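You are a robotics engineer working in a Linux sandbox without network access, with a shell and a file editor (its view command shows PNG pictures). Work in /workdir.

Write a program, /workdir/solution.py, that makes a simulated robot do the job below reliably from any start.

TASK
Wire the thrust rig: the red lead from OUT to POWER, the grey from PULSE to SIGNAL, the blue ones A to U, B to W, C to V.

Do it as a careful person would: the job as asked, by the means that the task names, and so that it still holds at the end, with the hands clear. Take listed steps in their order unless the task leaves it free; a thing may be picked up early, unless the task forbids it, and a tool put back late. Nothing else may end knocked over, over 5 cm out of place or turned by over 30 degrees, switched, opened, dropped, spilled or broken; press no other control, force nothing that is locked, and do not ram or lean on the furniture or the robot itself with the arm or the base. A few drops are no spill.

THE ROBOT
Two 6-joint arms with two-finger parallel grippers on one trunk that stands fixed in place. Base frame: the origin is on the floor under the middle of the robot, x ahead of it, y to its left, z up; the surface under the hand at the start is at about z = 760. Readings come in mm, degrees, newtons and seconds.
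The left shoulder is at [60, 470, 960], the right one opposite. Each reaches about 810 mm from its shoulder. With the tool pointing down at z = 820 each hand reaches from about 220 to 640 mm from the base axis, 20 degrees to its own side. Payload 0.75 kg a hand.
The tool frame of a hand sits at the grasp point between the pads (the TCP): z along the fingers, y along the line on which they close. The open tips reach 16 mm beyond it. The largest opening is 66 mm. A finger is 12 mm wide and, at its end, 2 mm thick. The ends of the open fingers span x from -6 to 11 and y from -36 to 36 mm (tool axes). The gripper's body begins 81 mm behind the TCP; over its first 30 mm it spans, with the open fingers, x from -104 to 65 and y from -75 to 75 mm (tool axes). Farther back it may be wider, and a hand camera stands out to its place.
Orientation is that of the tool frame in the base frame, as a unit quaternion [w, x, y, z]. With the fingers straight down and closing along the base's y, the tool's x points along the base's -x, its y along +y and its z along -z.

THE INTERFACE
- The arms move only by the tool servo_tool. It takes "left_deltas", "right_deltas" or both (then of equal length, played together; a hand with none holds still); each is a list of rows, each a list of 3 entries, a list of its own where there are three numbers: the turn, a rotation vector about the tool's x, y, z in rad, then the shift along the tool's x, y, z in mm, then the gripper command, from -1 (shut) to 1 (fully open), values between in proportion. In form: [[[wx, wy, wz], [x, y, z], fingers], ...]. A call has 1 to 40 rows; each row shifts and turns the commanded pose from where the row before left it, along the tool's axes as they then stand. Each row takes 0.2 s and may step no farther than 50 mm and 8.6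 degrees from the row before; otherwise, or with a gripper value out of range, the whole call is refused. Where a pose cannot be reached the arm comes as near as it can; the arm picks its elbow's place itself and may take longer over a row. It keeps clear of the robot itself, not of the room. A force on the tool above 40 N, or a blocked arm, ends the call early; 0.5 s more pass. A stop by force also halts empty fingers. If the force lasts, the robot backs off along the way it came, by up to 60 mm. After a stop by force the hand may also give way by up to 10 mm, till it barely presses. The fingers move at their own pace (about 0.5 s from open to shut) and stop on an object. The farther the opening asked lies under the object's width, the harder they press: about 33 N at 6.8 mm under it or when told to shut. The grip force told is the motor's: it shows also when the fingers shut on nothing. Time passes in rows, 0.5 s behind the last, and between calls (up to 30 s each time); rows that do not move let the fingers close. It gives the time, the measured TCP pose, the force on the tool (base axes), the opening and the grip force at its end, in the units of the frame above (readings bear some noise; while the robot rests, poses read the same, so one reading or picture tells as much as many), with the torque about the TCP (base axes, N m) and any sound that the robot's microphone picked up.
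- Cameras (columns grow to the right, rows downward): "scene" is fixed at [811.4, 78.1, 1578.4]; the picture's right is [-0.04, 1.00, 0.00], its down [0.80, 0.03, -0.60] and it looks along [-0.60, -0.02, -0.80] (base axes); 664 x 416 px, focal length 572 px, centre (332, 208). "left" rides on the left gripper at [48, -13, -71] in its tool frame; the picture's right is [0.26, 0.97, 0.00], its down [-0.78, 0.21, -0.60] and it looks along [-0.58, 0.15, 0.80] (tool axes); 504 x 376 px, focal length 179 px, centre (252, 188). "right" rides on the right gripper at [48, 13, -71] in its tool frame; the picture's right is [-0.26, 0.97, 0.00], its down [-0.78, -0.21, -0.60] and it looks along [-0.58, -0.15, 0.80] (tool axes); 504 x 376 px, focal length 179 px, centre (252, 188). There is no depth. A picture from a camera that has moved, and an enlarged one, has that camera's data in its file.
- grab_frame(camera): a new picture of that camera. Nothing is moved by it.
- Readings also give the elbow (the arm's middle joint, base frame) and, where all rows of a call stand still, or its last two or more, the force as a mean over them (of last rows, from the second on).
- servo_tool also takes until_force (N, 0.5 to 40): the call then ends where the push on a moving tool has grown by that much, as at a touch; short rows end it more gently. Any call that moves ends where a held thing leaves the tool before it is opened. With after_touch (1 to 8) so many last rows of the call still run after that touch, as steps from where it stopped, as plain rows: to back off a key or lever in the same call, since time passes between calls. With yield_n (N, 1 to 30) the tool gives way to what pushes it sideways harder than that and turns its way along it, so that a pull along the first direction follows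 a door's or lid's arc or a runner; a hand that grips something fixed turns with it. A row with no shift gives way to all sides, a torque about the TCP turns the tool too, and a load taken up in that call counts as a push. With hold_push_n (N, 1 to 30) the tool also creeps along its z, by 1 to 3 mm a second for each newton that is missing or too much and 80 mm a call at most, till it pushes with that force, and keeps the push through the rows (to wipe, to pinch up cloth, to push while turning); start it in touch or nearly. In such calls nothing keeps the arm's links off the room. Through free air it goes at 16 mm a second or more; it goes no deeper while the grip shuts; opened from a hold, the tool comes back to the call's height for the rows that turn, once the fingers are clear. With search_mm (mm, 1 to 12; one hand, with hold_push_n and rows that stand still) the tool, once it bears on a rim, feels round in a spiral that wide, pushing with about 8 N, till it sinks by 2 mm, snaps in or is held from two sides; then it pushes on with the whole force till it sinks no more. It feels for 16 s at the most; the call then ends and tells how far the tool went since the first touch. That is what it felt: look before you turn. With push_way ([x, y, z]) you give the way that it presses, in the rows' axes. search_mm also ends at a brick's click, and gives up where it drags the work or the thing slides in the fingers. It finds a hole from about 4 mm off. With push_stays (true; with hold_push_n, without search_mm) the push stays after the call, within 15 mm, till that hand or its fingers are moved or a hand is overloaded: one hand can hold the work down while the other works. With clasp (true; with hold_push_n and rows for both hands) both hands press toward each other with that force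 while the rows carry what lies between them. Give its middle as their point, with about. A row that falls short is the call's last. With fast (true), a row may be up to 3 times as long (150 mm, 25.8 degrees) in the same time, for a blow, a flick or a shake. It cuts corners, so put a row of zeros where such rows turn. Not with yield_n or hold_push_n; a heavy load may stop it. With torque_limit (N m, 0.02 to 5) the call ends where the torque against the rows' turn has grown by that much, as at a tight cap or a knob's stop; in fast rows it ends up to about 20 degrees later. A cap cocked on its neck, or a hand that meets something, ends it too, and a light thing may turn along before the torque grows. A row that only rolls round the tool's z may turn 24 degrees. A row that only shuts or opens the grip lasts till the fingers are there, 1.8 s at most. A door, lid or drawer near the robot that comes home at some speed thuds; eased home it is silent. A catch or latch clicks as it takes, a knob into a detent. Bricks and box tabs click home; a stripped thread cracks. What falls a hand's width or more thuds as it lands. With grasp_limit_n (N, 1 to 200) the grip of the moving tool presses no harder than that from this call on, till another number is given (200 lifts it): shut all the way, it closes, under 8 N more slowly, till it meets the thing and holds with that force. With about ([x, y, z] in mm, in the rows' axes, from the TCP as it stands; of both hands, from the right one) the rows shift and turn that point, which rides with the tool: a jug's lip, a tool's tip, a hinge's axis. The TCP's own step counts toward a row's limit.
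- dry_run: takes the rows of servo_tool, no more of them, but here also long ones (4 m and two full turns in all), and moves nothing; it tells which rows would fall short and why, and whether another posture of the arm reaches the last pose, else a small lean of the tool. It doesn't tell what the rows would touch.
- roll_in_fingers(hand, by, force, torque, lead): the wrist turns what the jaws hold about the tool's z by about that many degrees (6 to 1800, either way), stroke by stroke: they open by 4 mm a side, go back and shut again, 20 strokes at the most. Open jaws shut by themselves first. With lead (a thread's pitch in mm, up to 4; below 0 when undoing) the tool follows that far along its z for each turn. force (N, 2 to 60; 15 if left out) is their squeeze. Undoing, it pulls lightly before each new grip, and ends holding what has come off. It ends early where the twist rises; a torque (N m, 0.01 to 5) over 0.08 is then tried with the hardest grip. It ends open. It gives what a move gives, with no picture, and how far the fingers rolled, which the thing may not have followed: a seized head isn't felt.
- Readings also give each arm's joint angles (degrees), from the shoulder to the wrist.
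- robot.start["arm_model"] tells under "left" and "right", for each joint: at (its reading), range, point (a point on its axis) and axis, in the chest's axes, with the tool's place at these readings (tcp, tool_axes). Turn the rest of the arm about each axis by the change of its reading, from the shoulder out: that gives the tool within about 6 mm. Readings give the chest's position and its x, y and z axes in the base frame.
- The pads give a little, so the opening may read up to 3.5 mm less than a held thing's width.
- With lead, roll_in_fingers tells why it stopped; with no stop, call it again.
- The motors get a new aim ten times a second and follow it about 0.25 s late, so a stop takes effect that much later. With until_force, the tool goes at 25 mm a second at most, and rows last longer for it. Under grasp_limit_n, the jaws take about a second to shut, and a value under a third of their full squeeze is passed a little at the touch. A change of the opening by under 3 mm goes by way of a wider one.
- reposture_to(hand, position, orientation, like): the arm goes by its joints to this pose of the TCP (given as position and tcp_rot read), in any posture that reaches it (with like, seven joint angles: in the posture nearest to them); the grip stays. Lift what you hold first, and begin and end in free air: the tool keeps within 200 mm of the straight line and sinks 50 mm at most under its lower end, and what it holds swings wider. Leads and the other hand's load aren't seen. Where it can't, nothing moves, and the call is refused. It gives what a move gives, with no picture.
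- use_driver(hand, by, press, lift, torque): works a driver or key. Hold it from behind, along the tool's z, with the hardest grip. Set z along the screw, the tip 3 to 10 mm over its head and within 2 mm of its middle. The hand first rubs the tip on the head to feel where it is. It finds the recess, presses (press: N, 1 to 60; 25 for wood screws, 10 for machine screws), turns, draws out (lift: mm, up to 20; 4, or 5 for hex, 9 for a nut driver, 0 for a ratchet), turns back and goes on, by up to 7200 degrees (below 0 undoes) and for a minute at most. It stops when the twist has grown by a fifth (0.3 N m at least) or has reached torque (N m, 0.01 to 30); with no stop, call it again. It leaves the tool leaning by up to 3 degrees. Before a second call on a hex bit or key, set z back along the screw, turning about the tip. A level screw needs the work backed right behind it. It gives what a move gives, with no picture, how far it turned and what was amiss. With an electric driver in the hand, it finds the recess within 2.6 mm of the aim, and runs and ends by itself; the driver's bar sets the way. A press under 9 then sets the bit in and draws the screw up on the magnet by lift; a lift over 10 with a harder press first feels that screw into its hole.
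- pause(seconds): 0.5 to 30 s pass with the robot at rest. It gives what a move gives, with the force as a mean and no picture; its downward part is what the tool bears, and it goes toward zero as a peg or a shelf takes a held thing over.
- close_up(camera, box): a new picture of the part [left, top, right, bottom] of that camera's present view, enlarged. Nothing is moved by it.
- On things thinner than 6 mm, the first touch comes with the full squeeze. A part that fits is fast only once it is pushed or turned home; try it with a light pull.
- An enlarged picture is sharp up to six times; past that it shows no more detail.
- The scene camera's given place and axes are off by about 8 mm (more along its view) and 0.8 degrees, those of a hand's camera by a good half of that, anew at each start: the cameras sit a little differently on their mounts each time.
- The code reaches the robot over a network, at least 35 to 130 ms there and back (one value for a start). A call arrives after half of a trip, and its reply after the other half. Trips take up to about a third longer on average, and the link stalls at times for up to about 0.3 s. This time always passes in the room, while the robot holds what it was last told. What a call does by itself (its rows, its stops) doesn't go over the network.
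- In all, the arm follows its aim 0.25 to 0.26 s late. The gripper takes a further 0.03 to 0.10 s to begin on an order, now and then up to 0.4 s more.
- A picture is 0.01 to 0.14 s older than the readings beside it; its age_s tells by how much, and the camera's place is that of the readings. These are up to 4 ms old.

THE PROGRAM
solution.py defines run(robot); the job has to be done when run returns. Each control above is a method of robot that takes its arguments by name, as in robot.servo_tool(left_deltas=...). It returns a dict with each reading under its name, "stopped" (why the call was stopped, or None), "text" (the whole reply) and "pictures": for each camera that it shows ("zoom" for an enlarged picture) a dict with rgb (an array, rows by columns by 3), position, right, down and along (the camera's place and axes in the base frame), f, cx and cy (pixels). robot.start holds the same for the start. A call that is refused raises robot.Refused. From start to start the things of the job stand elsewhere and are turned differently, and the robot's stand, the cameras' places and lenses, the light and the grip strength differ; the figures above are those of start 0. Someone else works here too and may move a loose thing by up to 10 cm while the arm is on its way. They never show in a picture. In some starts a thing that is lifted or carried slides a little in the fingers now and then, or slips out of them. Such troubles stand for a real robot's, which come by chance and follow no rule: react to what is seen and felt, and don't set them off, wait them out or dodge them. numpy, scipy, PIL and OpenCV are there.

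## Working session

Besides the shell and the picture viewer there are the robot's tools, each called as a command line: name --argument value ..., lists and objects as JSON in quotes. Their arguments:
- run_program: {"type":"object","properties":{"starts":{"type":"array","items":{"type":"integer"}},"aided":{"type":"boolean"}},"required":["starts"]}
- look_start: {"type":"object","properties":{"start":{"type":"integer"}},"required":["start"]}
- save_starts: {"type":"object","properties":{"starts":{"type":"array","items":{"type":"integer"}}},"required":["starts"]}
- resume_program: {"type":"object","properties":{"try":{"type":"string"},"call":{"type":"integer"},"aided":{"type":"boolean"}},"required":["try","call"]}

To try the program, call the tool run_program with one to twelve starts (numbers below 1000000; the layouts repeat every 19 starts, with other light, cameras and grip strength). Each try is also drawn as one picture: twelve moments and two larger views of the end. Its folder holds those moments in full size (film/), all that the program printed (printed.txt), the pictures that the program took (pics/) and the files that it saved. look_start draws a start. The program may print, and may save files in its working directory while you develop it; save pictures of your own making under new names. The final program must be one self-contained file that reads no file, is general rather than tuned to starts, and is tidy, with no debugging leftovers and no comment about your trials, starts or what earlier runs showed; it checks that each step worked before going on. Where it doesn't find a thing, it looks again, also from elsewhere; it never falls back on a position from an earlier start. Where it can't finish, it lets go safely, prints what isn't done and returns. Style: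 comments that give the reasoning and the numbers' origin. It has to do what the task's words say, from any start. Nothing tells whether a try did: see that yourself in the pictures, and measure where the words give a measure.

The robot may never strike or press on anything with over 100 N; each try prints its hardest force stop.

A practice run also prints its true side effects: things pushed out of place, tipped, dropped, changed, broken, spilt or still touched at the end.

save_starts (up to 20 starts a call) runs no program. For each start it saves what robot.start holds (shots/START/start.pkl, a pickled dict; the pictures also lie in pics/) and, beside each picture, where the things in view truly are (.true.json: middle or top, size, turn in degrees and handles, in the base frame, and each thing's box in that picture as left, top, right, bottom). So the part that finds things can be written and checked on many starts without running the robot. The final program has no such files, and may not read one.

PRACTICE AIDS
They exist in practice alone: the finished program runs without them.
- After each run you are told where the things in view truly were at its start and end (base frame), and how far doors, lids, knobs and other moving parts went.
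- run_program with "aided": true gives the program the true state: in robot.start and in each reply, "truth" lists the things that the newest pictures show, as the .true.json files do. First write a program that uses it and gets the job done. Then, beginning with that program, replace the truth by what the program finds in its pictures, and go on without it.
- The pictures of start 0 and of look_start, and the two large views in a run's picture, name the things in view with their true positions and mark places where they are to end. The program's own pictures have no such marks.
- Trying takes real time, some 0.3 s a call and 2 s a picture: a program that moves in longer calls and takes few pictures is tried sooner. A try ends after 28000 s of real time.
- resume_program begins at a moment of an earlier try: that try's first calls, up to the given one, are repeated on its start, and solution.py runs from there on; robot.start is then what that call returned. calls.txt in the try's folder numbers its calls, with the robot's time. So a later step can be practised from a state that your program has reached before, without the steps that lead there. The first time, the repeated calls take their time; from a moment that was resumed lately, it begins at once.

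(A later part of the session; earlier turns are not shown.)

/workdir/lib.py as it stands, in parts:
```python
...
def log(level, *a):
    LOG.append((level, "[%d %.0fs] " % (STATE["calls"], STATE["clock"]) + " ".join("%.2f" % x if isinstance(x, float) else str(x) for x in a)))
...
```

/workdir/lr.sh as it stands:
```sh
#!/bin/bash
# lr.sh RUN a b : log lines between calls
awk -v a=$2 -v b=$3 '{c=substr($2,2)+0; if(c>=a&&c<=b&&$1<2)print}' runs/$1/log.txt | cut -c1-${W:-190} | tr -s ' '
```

View /workdir/runs/024_start81/film.png

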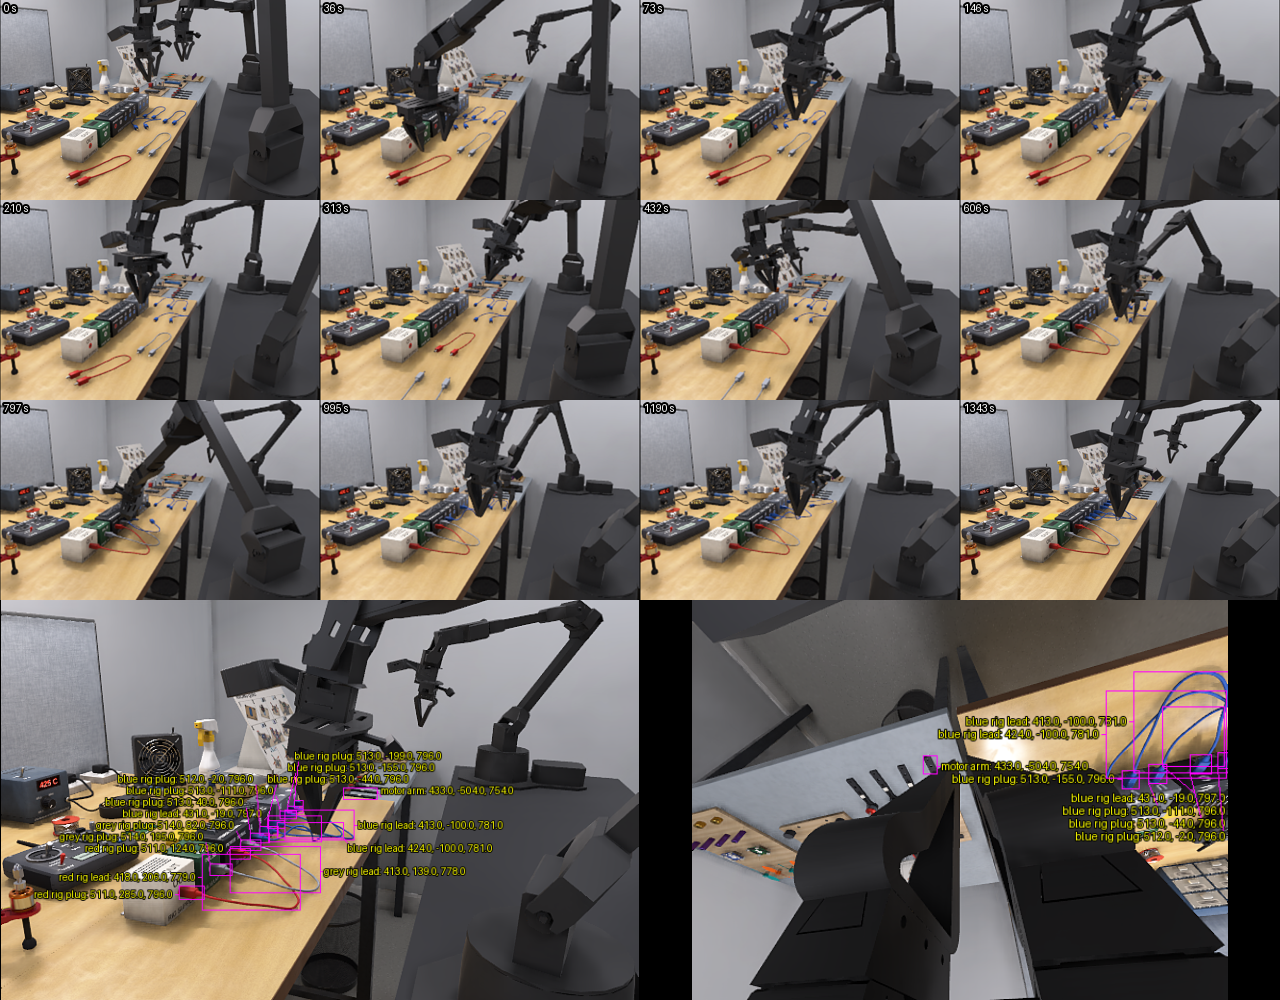

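```bash
cd /workdir && W=150 ./lr.sh 024_start81 470 585 | grep -v SURVEY | sed 's/{.stopped.*//' ; W=130 ./lr.sh 024_start73 385 445 | grep -v SURVEY | grep -vE "advance \[ ?-[0-9]"
```

```text
1 [470 578s] first end 2.67
0 [470 578s] PLUG A [-150.1 -111.38] cost 0.97 right pitch 29 open 26 pad [-13. -2.] lean 0 roll 35
1 [472 598s] hover [ 0.76 0.11 -1.46] 5.04 [ 2.68 -0.62] 0.97
1 [474 600s] hover [ 0.82 0.41 -1.79] 4.71 [ 2.05 -0.9 ] 0.96
1 [475 601s] down [ 0.06 0.14 -0.15]
0 [477 604s] width 11.70
1 [477 604s] nose 3.00
0 [477 604s] TROUBLE the right arm does not reach [422. 33. 832.]
1 [505 623s] first end 4.27
0 [505 623s] HARD A [-148.86 -110.49 -28.5 ] 4.27 2.54 2.73 [-149.84 -107.13 -30.5 ] [-129.98 -76.5 -29.5 ] [-141.15 -140.8 -35.5 ] [-116.51 -
0 [505 623s] PLUG A [-148.86 -110.49] cost 2.57 right pitch 29 open 26 pad [-9. -2.] lean 0 roll 35
1 [507 646s] hover [ 1.09 0.38 -1.42] 5.08 [ 2.6 -0.84] 0.96
1 [509 648s] hover [ 0.99 0.81 -1.72] 4.78 [ 2.32 -0.93] 0.95
1 [510 650s] down [ 1.58 -4.24 2.93]
0 [512 652s] width 12.00
1 [512 652s] nose 2.00
1 [516 661s] held [ 0.55 -0.28 0.82] [-0.01 -1.17 0.41] 0.91 11.70
1 [518 664s] advance [-8.5 0. 0. ] 0 -> [-8.1 -0.05 0.44] [-0.75 -0.77 0.54] [-12.4 -11.6 3.9] 
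1 [519 666s] advance [-5 0 0] 0 -> [-5.46 0.75 -0.25] [-0.59 -0.87 0.62] [-12.8 -11.6 4.1] 
1 [520 666s] pin [ 0. 0.47 -0.16] [np.float64(8.951028417457694), np.float64(0.3649378318666633)]
1 [521 667s] advance [-3. 0. 0.] 0 -> [-3.01 1.05 0.67] [-0.55 -0.97 0.72] [-12.5 -13.2 2.9] 
1 [522 669s] advance [-1.2 0. 0. ] 0 -> [-2.14 -0.03 -0.21] [-0.61 -0.9 0.69] [-12.5 -12.4 4. ] 
1 [523 670s] advance [4. 0. 0.] 0 -> [2.37 0.62 0.47] [-0.24 -1.17 0.66] [-8.6 -8.8 4. ] 
1 [525 682s] advance [6. 0. 1.] 0 -> [3.05 0.94 0.53] [-0.11 -1.15 0.38] [-11.8 -12.2 6.5] wiggle
1 [526 684s] advance [8. 0. 0.] 0 -> [6.37 0.78 0.74] [ 0.17 -1.28 0.1 ] [-14.1 -14.1 6.4] 
1 [527 685s] advance [11.5 0. 0. ] 0 -> [7.62 0.81 0.55] [ 0.11 -1.12 0. ] [-19.2 -19.1 9.5] 
1 [528 687s] advance [13.5 0. 0. ] 17 -> [8.64 0.64 0.7 ] [-0.05 -1.17 0.3 ] [-15.5 4.6 -4. ] 
1 [529 689s] advance [13.5 0. 0. ] 22 -> [8.92 0.71 0.77] [-0.16 -1.13 0.67] [-18. 7.2 -3.4] 
1 [530 692s] advance [13.5 0. 0. ] 26 -> [9.64 0.42 1.03] [-0.42 -1.19 0.74] [-32.5 -5.9 -4.5] 
0 [530 692s] REGRIP A
1 [535 698s] advance [13.5 0. 0. ] 20 -> [11.53 -1.12 3. ] [-0.7 -0.72 0.61] [-18.1 5. -2.8] 
1 [536 701s] advance [13.5 0. 0. ] 25 -> [12.82 -1.22 3.77] [-0.66 -0.72 0.78] [-25. 1. -2.4] 
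1 [537 704s] advance [13.5 0. 0. ] 29 -> [13.41 -1.39 4.37] [-1. -0.66 1.12] [-27.9 2.3 -2.8] 
0 [537 704s] REGRIP A
1 [542 710s] REPLY stopped in row 9 (right hand): the held thing left the tool; the commanded pose is now the measured one 
0 [543 712s] TROUBLE the plug has slipped from the fingers
0 [571 729s] PUSH A -2.53 left -28
1 [573 743s] hover [0.57 1.08 0.27] 36.01 [ 9.1 31.37] 0.71
1 [575 745s] hover [0.85 0.7 0.04] 35.78 [13.68 30.59] 0.68
1 [576 747s] down [ 0.86 0.55 -0.35]
1 [578 749s] REPLY None {'heard': 'snap'}
0 [578 749s] width 12.20
1 [578 749s] nose 2.00
1 [579 750s] advance [11.5 3.38 6.08] 0 -> [9.9 3.61 6.24] [ 0.38 -14.54 3.54] [ 16.4 -18.9 -5.3] 
1 [580 752s] advance [13.5 3.38 6.08] 17 -> [10.57 3.65 6.94] [ 0.44 -14.75 3.17] [-15.5 -1.7 0.6] 
1 [581 754s] advance [13.5 3.38 6.08] 22 -> [11.66 3.85 7.13] [ 0.59 -15.09 2.73] [-17.5 -5.6 2.9] 
1 [582 756s] advance [13.5 3.38 6.08] 26 -> [11.97 3.76 7.44] [ 0.86 -15.19 2.09] [-29.5 2.7 2.7] 
0 [385 522s] PLUG PULSE [-94.63 253.2 ] cost 2.27 left pitch 14 open 20 pad [-13. 0.7] lean -12 roll 0
1 [387 539s] hover [ 0.44 -0.53 -0.59] 5.91 [-2.76 -0.66] 0.94
1 [389 541s] hover [ 1.17 -0.13 -1.52] 4.98 [-1.94 1.53] 0.91
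1 [390 543s] down [ 0.87 -1.82 -0.83]
0 [392 545s] width 12.10
1 [392 545s] nose 1.00
1 [396 553s] held [-2.16 -0.09 7.64] [ 0.25 -12.29 -0.77] 1.00 12.10
1 [400 558s] pin [ 0.01 0.3 -0.2 ] [np.float64(4.680426720262315), np.float64(0.0)]
1 [403 563s] advance [4. 0. 0.] 0 -> [ 3.52 -0.49 1.55] [ 0.27 -0.81 -0.22] [-16. 9.3 3.5] 
1 [404 564s] advance [8. 0. 0.] 0 -> [ 4.81 -0.39 1.51] [ 0.33 -0.72 -0.01] [-15.8 8.6 5.8] 
1 [405 566s] advance [13.5 0. 0. ] 0 -> [ 8.44 -0.73 1.13] [ 0.07 -0.61 0.59] [-20.7 12.6 6.5] 
1 [406 568s] advance [15.5 0. 0. ] 17 -> [ 9.98 -0.65 1.41] [ 0.1 -0.82 0. ] [-23.9 4.1 -5.2] 
1 [407 569s] advance [15.5 0. 0. ] 22 -> [11.64 -0.73 1.46] [ 0.09 -1.17 -0.74] [-18.5 -4.2 -4.8] 
1 [408 572s] advance [15.5 0. 0. ] 26 -> [11.83 -0.91 1.35] [ 0.01 -1.15 -0.67] [-32.9 2.4 -3.9] 
0 [408 572s] REGRIP PULSE
1 [413 578s] advance [15.5 0. 0. ] 20 -> [11.67 -0.54 1.18] [-0.17 -1.12 -0.67] [-22. -1.4 0.1] 
1 [414 580s] advance [15.5 0. 0. ] 25 -> [11.89 -0.75 1.12] [-0.22 -1.19 -0.68] [-21.9 -4.7 -0.1] 
1 [415 582s] advance [15.5 0. 0. ] 29 -> [11.99 -0.8 1.04] [-0.24 -1.2 -0.58] [-31.8 -1.3 -0.1] 
0 [415 582s] REGRIP PULSE
1 [420 588s] advance [15.5 0. 0. ] 24 -> [11.94 -1.13 2.05] [-0.27 -0.99 -0.53] [-22.5 -2.9 0. ] 
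1 [421 590s] advance [15.5 0. 0. ] 28 -> [12.05 -1.24 1.93] [-0.2 -1.03 -0.62] [-32. -0.9 -0.3] 
1 [422 592s] advance [15.5 0. 0. ] 31 -> [11.85 -1.44 1.83] [-0.2 -1.02 -0.64] [-33.1 -1.2 -0.1] 
1 [426 596s] held [-0.23 -0.58 -0.27] [ 0.11 -0.49 -0.18] 0.99 11.80
1 [430 601s] pin [ 0.01 0.45 -0.2 ] [np.float64(5.743175918768808), np.float64(0.0)]
1 [433 606s] advance [4. 0. 0.] 0 -> [ 0.13 -0.15 -0.19] [ 0.62 -0.91 -0.25] [-16.5 9.8 4.6] 
1 [434 614s] advance [6. 0. 1.] 0 -> [ 2.81 -0.67 0.01] [ 0.67 -0.76 -0.03] [ 13.4 -13.1 -7.2] wiggle
1 [435 616s] advance [8. 0. 0.] 0 -> [ 6. -0.75 0.47] [ 0.68 -0.65 0.28] [-16.1 10.2 5.5] 
1 [436 618s] advance [13.5 0. 0. ] 0 -> [ 8.26 -0.67 0.24] [ 0.65 -0.38 0.64] [-21.6 10.8 6.7] 
1 [437 620s] advance [15.5 0. 0. ] 17 -> [10.3 -0.74 0.26] [ 0.44 -0.59 -0.02] [-10. -6.2 -2.3] 
1 [438 621s] advance [15.5 0. 0. ] 22 -> [10.71 -1.01 0.28] [ 0.5 -0.61 -0.99] [-30.5 3.7 -4.3] 
1 [439 623s] advance [15.5 0. 0. ] 26 -> [10.8 -1.11 0.2 ] [ 0.49 -0.63 -0.99] [-28.2 -0.9 -5.4] 
0 [439 623s] REGRIP PULSE
1 [444 630s] REPLY None {'heard': 'snap'}
1 [444 630s] advance [15.5 0. 0. ] 20 -> [10.49 -0.93 -1.22] [ 0.35 -0.96 -1.03] [-12.3 -8.5 -1. ] snap
0 [444 630s] SEATED PULSE 1
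```

```bash
cd /workdir && W=150 ./lr.sh 024_start80 690 835 | grep -v SURVEY; cat > /tmp/j4.py <<'E'
import sys,re,glob,collections,numpy as np
T=collections.defaultdict(list)
for d in sorted(glob.glob('runs/024*/log.txt')):
    for l in open(d):
        if ' PLUG ' in l:name=l.split()[4];side='left' in l;n=0
        if ' nose ' in l:nose=l.split()[-1]
        if ' advance ' in l and re.search(r'\] [123]\d ->',l):n+=1
        if 'SEATED' in l:T[nose,'red' if name in('OUT','POWER') else 'grey' if len(name)>1 else 'blue'].append(n)
for k in sorted(T):print(k,np.bincount(T[k])[1:],round(np.mean(T[k]),2))
E
python3 /tmp/j4.py; cat nv.py
```

```text
0 [690 870s] DUE C(-73,-306) 0.59
0 [690 870s] TOW C [ -19.75 -451.53] cost 0.00 right pitch 0
1 [692 891s] cable seen 1.0 [ 0.9 -0.63 0. ]
1 [694 894s] down [ 0.18 -0.15 -0.7 ]
0 [696 896s] cable width 0.00
0 [699 900s] TROUBLE the fingers closed to 0.0 mm, which is not one cable
0 [724 917s] DUE C(-73,-307) 1.90
0 [724 917s] TOW C [ -10.13 -454.1 ] cost 1.84 right pitch 14
1 [726 936s] cable seen 1.0 [ 0.97 -0.26 0. ]
1 [728 939s] down [ 0.31 0.43 -0.94]
0 [730 942s] cable width 0.00
0 [733 946s] TROUBLE the fingers closed to 0.0 mm, which is not one cable
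0 [758 958s] DUE C(-72,-306) 2.04
0 [758 958s] TOW C [ -33.89 -432.04] cost 0.00 right pitch 0
1 [760 976s] cable seen 1.0 [-0.14 0.24 0. ]
1 [762 980s] down [-1.39 -0.25 -0.6 ]
0 [764 982s] cable width 0.00
0 [767 986s] TROUBLE the fingers closed to 0.0 mm, which is not one cable
0 [792 1000s] DUE C(-34,-304) 1.90
0 [792 1000s] TOW C [ -1.37 -449.71] cost 1.84 right pitch 14
1 [794 1019s] cable seen 1.0 [ 0.85 -0.05 0. ]
1 [796 1022s] down [ 0.37 -0.45 1.04]
0 [798 1025s] cable width 0.00
0 [801 1029s] TROUBLE the fingers closed to 0.0 mm, which is not one cable
0 [826 1042s] DUE C(-73,-305) 2.26
0 [826 1042s] TOW C [ -18.62 -438.68] cost 1.00 right pitch 0
1 [828 1062s] cable seen 1.0 [0.35 0.2 0. ]
1 [830 1066s] down [ 1.31 -0.71 -1.47]
0 [832 1068s] cable width 2.20
('1.00', 'blue') [ 3 15  6  2] 2.27
('1.00', 'grey') [0 1 2 1 0 0 0 0 0 0 0 0 1] 5.0
('1.00', 'red') [1 6 1 1] 2.22
('2.00', 'blue') [ 4 14  6  1] 2.16
('2.00', 'grey') [3 4 1 1 1] 2.3
('2.00', 'red') [4 6] 1.6
('3.00', 'blue') [ 3 15  2] 1.95
('3.00', 'grey') [2 5 2] 2.0
('3.00', 'red') [1 3 1] 2.0
"""nv.py tag[,tag] run from to [run from to ...]: kept close views"""
import sys
from viz import *
A=sys.argv[2:];ims=[]
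for run,a,b in zip(A[::3],A[1::3],A[2::3]):
    K,arms,rig=scene('runs/'+run)
    for h in sorted([h for t in sys.argv[1].split(',') for h in K.get(t,[]) if int(a)<=h['call']<=int(b)],key=lambda h:h['call']):
        v=h['v'];im=draw(v,h.get('g'),h.get('f'),h.get('s'))
        for u in v.project(h['pts']) if 'pts' in h else ():cv2.circle(im,tuple(u.round().astype(int)),2,(0,255,0),-1)
        if 'name' in h:cv2.drawMarker(im,tuple(v.project(rig.socket(h['name'].split()[0])).round().astype(int)),(0,0,255),0,9)
        im=np.ascontiguousarray(im[::-1,::-1]);cv2.putText(im,'%s %d %s'%(run[9:],h['call'],h.get('name','')),(4,24),0,.8,(0,255,0),2);ims.append(im)
mont(ims[:12],'v/m.png',min(len(ims),4 if len(ims)>6 else 3),.7 if len(ims)>6 else .85)
```

```bash
cd /workdir && cat > /tmp/cg.py <<'E'
import sys,re,glob,collections,numpy as np
R=[]
for d in sorted(sum([glob.glob('runs/%s*/log.txt'%a) for a in sys.argv[1:]],[])):
    for l in open(d):
        g=[[float(x) for x in s.split()] for s in re.findall(r'\[([-\d. e]*)\]',l)]
        if ' TOW ' in l or ' LAY ' in l:at=g[0];w=l.split();kind=w[3]+w[4];pitch=w[-1]
        if ' HARD ' in l:at=g[0][:2];kind='drag'
        if ' down ' in l:down=g[0]
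        if 'cable width' in l:R.append((d[5:16],l.split()[1],kind,np.round(at),pitch,down,float(l.split()[-1])))
print(len(R))
for r in R:
    if not 0.5<r[-1]<4.5:print(*r)
for a,b in((-500,-420),(-420,-330),(-330,-200),(-200,0),(0,200),(200,500)):
    z=np.array([r[5][2] for r in R if a<=r[3][1]<b]);print(a,b,len(z),np.percentile(z,[0,10,50,90,100]).round(1))
E
python3 /tmp/cg.py 021 023 024; python3 nv.py hover 024_start80 690 830
```

```text
216
021_start49 [161 TOWB [-108. -303.] 0 [0.57, -1.75, 6.26] 0.0
023_start68 [125 TOWC [-129. -324.] 0 [-2.54, -6.14, 2.65] 0.0
024_start80 [696 TOWC [ -20. -452.] 0 [0.18, -0.15, -0.7] 0.0
024_start80 [730 TOWC [ -10. -454.] 14 [0.31, 0.43, -0.94] 0.0
024_start80 [764 TOWC [ -34. -432.] 0 [-1.39, -0.25, -0.6] 0.0
024_start80 [798 TOWC [  -1. -450.] 14 [0.37, -0.45, 1.04] 0.0
024_start84 [197 TOWC [ -83. -303.] 0 [-0.29, -0.55, 0.32] 0.0
-500 -420 36 [-1.5 -0.6  0.6  1.6  2.3]
-420 -330 12 [-1.  -0.1  0.8  1.2  1.3]
-330 -200 62 [-1.2  0.2  0.9  1.5  6.3]
-200 0 30 [-1.4 -0.1  1.   1.4  1.6]
0 200 65 [-3.5 -0.4  0.7  1.5  2.3]
200 500 11 [-0.2  0.2  1.2  1.7  1.8]
```

View /workdir/v/m.png

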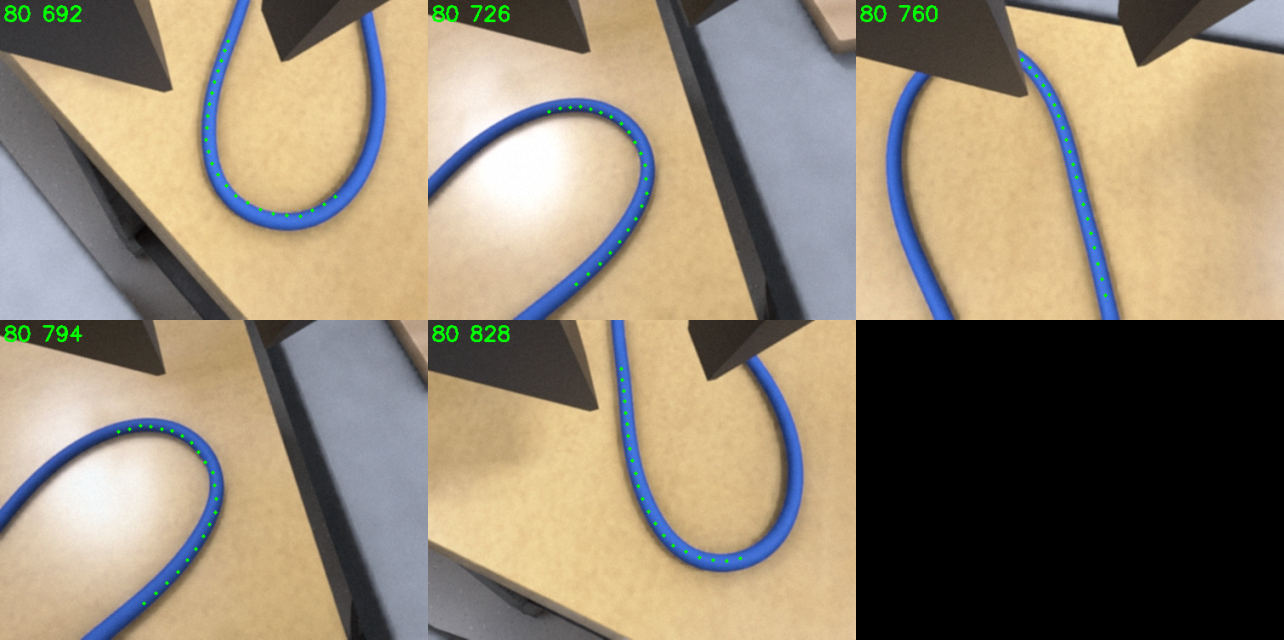

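```bash
cd /workdir && wc -l src/* && cat src/78_insert.py
```

```text
    36 src/05_dbg.py
    67 src/10_head.py
   325 src/20_arm.py
   203 src/30_rig.py
   209 src/40_plug.py
    78 src/50_room.py
   293 src/60_survey.py
   240 src/70_plan.py
   221 src/75_order.py
   139 src/78_insert.py
   421 src/80_job.py
  2232 total
# ---------------------------------------------------------------------------------------------------
# Putting a plug in
# ---------------------------------------------------------------------------------------------------

HELD_WIDTH = (10.3, 13.3)  # the 13 mm body reads 11.8 between the soft pads; with a cable beside it, more
PRESS_FORCES = ((17, 22, 26), (20, 25, 29), (24, 28, 31))  # a straight pin snaps home at 15 to 22 N
NOSE_UP = 1.8 * DEG  # the wrist lifts a plug's tail by about that as it pushes, so the tail starts low
WIGGLE = ((0, 1), (0, 3), (3.5, 1.5), (3.5, -1), (0, -2.5), (-3.5, -1), (-3.5, 1.5), (0, 1))  # about 1 N a mm


class Insertion:
    """A held plug on its way into a socket. held is its pose in the tool frame; places are those of the pin's
    tip, from the hole along the rig's axes."""

    def __init__(self, body, rig, arm, held, name, roll):
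        self.body, self.rig, self.arm, self.held = body, rig, arm, held
        self.hole, self.axes, self.pin = rig.socket(name), along_frame(rig.axes[:, 0], roll), PIN_LENGTH[held.colour]
        self.misses, self.nose_up = [], NOSE_UP
        self.nose_up = np.random.choice([1.0, 2.0, 3.0]) * DEG; log(1, "nose", self.nose_up / DEG)  # DBG
        self.name = name  # DBG
        body.heard = ""

    def tip(self):
        return (self.held.carried(*self.arm.pose()).tip - self.hole) @ self.rig.axes

    def lined_up(self, tip):
        tool = self.axes @ turn([0, -self.nose_up, 0]) @ self.held.axes.T
        return self.hole + self.rig.axes @ tip - tool @ self.held.tip, tool

    def with_wrist(self, q, tip):
        """Angles that put the pin's tip there, with the last three joints as in q."""
        arm, q, lever = self.arm, q.copy(), self.held.at(self.pin - max(0, tip[0]))
        for _ in range(4):
            tcp, tool = arm.pose(q)
            jac = arm.jacobian(arm.true_joints(q), tcp + tool @ lever)[:3, :3]
            q[:3] += np.linalg.solve(jac, self.hole + self.rig.axes @ np.r_[min(0, tip[0]), tip[1:]] - tcp - tool @ lever)
        return q

    def advance(self, tips, step, free=False):
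        """Only the first three joints move: they keep their direction, so their friction stays put."""
        self.body.move({self.arm: [self.with_wrist(self.arm.q, tip) for tip in np.atleast_2d(tips)]}, step, free=free)
        log(1, "advance", np.atleast_2d(tips)[-1], 0, "->", self.tip(), turn_vector(self.axes.T @ self.held.carried(*self.arm.pose()).axes) / DEG, self.arm.force, "wiggle" * (np.ndim(tips) > 1))  # DBG

    def see_held(self):
        """Find where the plug now sits in the fingers; it may have slid or tipped."""
        view = self.body.look(self.arm, self.held.carried(*self.arm.pose()).at(-12), 20)
        guess = self.held.carried(view.tcp, view.tool)
        seen = fit_held(view, guess)
        keep("held", v=view, g=guess, f=seen)  # DBG
        log(1, "held", (seen.tip - guess.tip) @ guess.axes, turn_vector(guess.axes.T @ seen.axes) / DEG, seen.support, self.arm.width)  # DBG
        self.held = seen.carried(-view.tool.T @ view.tcp, view.tool.T)

    def take_aim(self):
        """Bring the pin to 5 mm before the hole, look, and return where across the face to go on."""
        body, arm = self.body, self.arm
        body.slide(arm, [self.lined_up([-23, 0, 2])], 12)
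        self.see_held()
        # The wrist is set so that the pin is straight when it is deep in, where it would otherwise jam.
        body.move({arm: self.with_wrist(arm.reach(*self.lined_up([self.pin - 4, 0, 0])), [-15, 0, 0])}, 5)
        self.advance([-8.5, 0, 0], 3, free=True)
        self.advance([-5, 0, 0], 2, free=True)
        view = body.look(arm, self.hole, 14)
        offset = pin_offset(view, self.held.carried(view.tcp, view.tool), self.hole, self.rig.axes[:, 1:].T)
        keep("near", v=view, g=self.held.carried(view.tcp, view.tool), name=self.name)  # DBG
        log(1, "pin", None if offset is None else offset @ self.rig.axes, PIN_STATS)  # DBG
        if offset is not None:
            self.held = self.held.carried(view.tool.T @ np.clip(0.9 * offset, -2, 2), np.eye(3))
            self.nose_up = NOSE_UP - offset @ self.axes[:, 2] / (BODY_LENGTH + self.pin)  # for a further attempt
        # The likeliest place of the hole, given how many mm the pin's place is in doubt and where it has
        # already stubbed. A pin finds its hole from about a millimetre off.
        places = np.stack(np.meshgrid(*[np.arange(-4, 4.1, 0.2)] * 2), -1)
        chance = (1 + ((places / (1.1 if offset is None else 0.5) / [0.8, 1.2]) ** 2).sum(2) / 4) ** -2.5
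        for miss in self.misses:
            chance *= 1 - 0.85 * np.exp(-((places - miss) ** 2).sum(2) / 2)
        return places.reshape(-1, 2)[ndimage.gaussian_filter(chance, 2).argmax()]

    def enter(self, aim):
        """Feel for the hole there; returns whether the pin is in it."""
        for short in (-3, -1.2):
            self.advance(np.r_[short, aim], 2, free=True)
        before = self.tip()
        self.advance(np.r_[4, aim], 1.5)
        self.misses.append(0.7 * before[1:] + 0.3 * self.tip()[1:])  # a stubbed pin skids less than the hand
        if self.tip()[0] < 2.8:  # pushed to all sides in turn, a pin that is on the hole's chamfer slides in
            self.advance([np.r_[6, aim + aside] for aside in WIGGLE], 2.5)
        if self.tip()[0] > 1.8:
            self.advance(np.r_[8, aim], 2)
        return self.tip()[0] > 3.0

    def push(self, aim, rounds=PRESS_FORCES):
        """On to the end, and ever harder till it snaps. A pin that is levered in its bore jams; once it is
        deep enough to stay by itself, letting go for a moment takes that strain out."""
        with contextlib.suppress(Stopped):
            self.advance(np.r_[self.pin - 1, aim], 3)
        for forces in rounds:
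            with contextlib.suppress(Stopped):
                for force in forces:
                    self.body.press(self.arm, self.hole, force * self.rig.axes[:, 0])
                    log(1, "advance", np.r_[self.pin + 1, aim], force, "->", self.tip(), turn_vector(self.axes.T @ self.held.carried(*self.arm.pose()).axes) / DEG, self.arm.force, self.body.heard)  # DBG
                    if self.snapped():
                        break
            if self.snapped() or self.tip()[0] < 6.5 or forces is rounds[-1]:
                return
            log(0, "REGRIP", self.name)  # DBG
            for opening in (17, 0):
                self.body.grip(self.arm, opening)
            self.check_grip()

    def check_grip(self):
        if self.arm.width < HELD_WIDTH[0]:
            raise Trouble("the plug has slipped from the fingers")

    def snapped(self):
        """A plug snaps as it comes home and pops as it is drawn out."""
        return self.body.heard.rfind("snap") > self.body.heard.rfind("pop")

    def run(self):
        """Up to seven tries to find the hole and two to get through it; after that a new grasp does better."""
        entries = 0
        for _ in range(7):
            self.check_grip()
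            try:
                if self.tip()[0] > -8:
                    keep("near", v=self.body.look(self.arm, self.hole, 14), g=self.held.carried(*self.arm.pose()), name=self.name + " miss")  # DBG
                    self.advance(np.r_[-8, self.tip()[1:]], 4)
                aim = self.take_aim()
                if self.enter(aim):
                    entries += 1
                    self.misses.pop()
                    self.push(aim)
            except Stopped:
                log(0, "TROUBLE stopped in row 0 (x hand): the force on the tool passed")  # DBG
                self.misses.clear()
            if self.snapped():
                log(0, "SEATED", self.name, _)  # DBG
                return
            if entries == 2:
                break
        raise Trouble("the plug does not go in")
```

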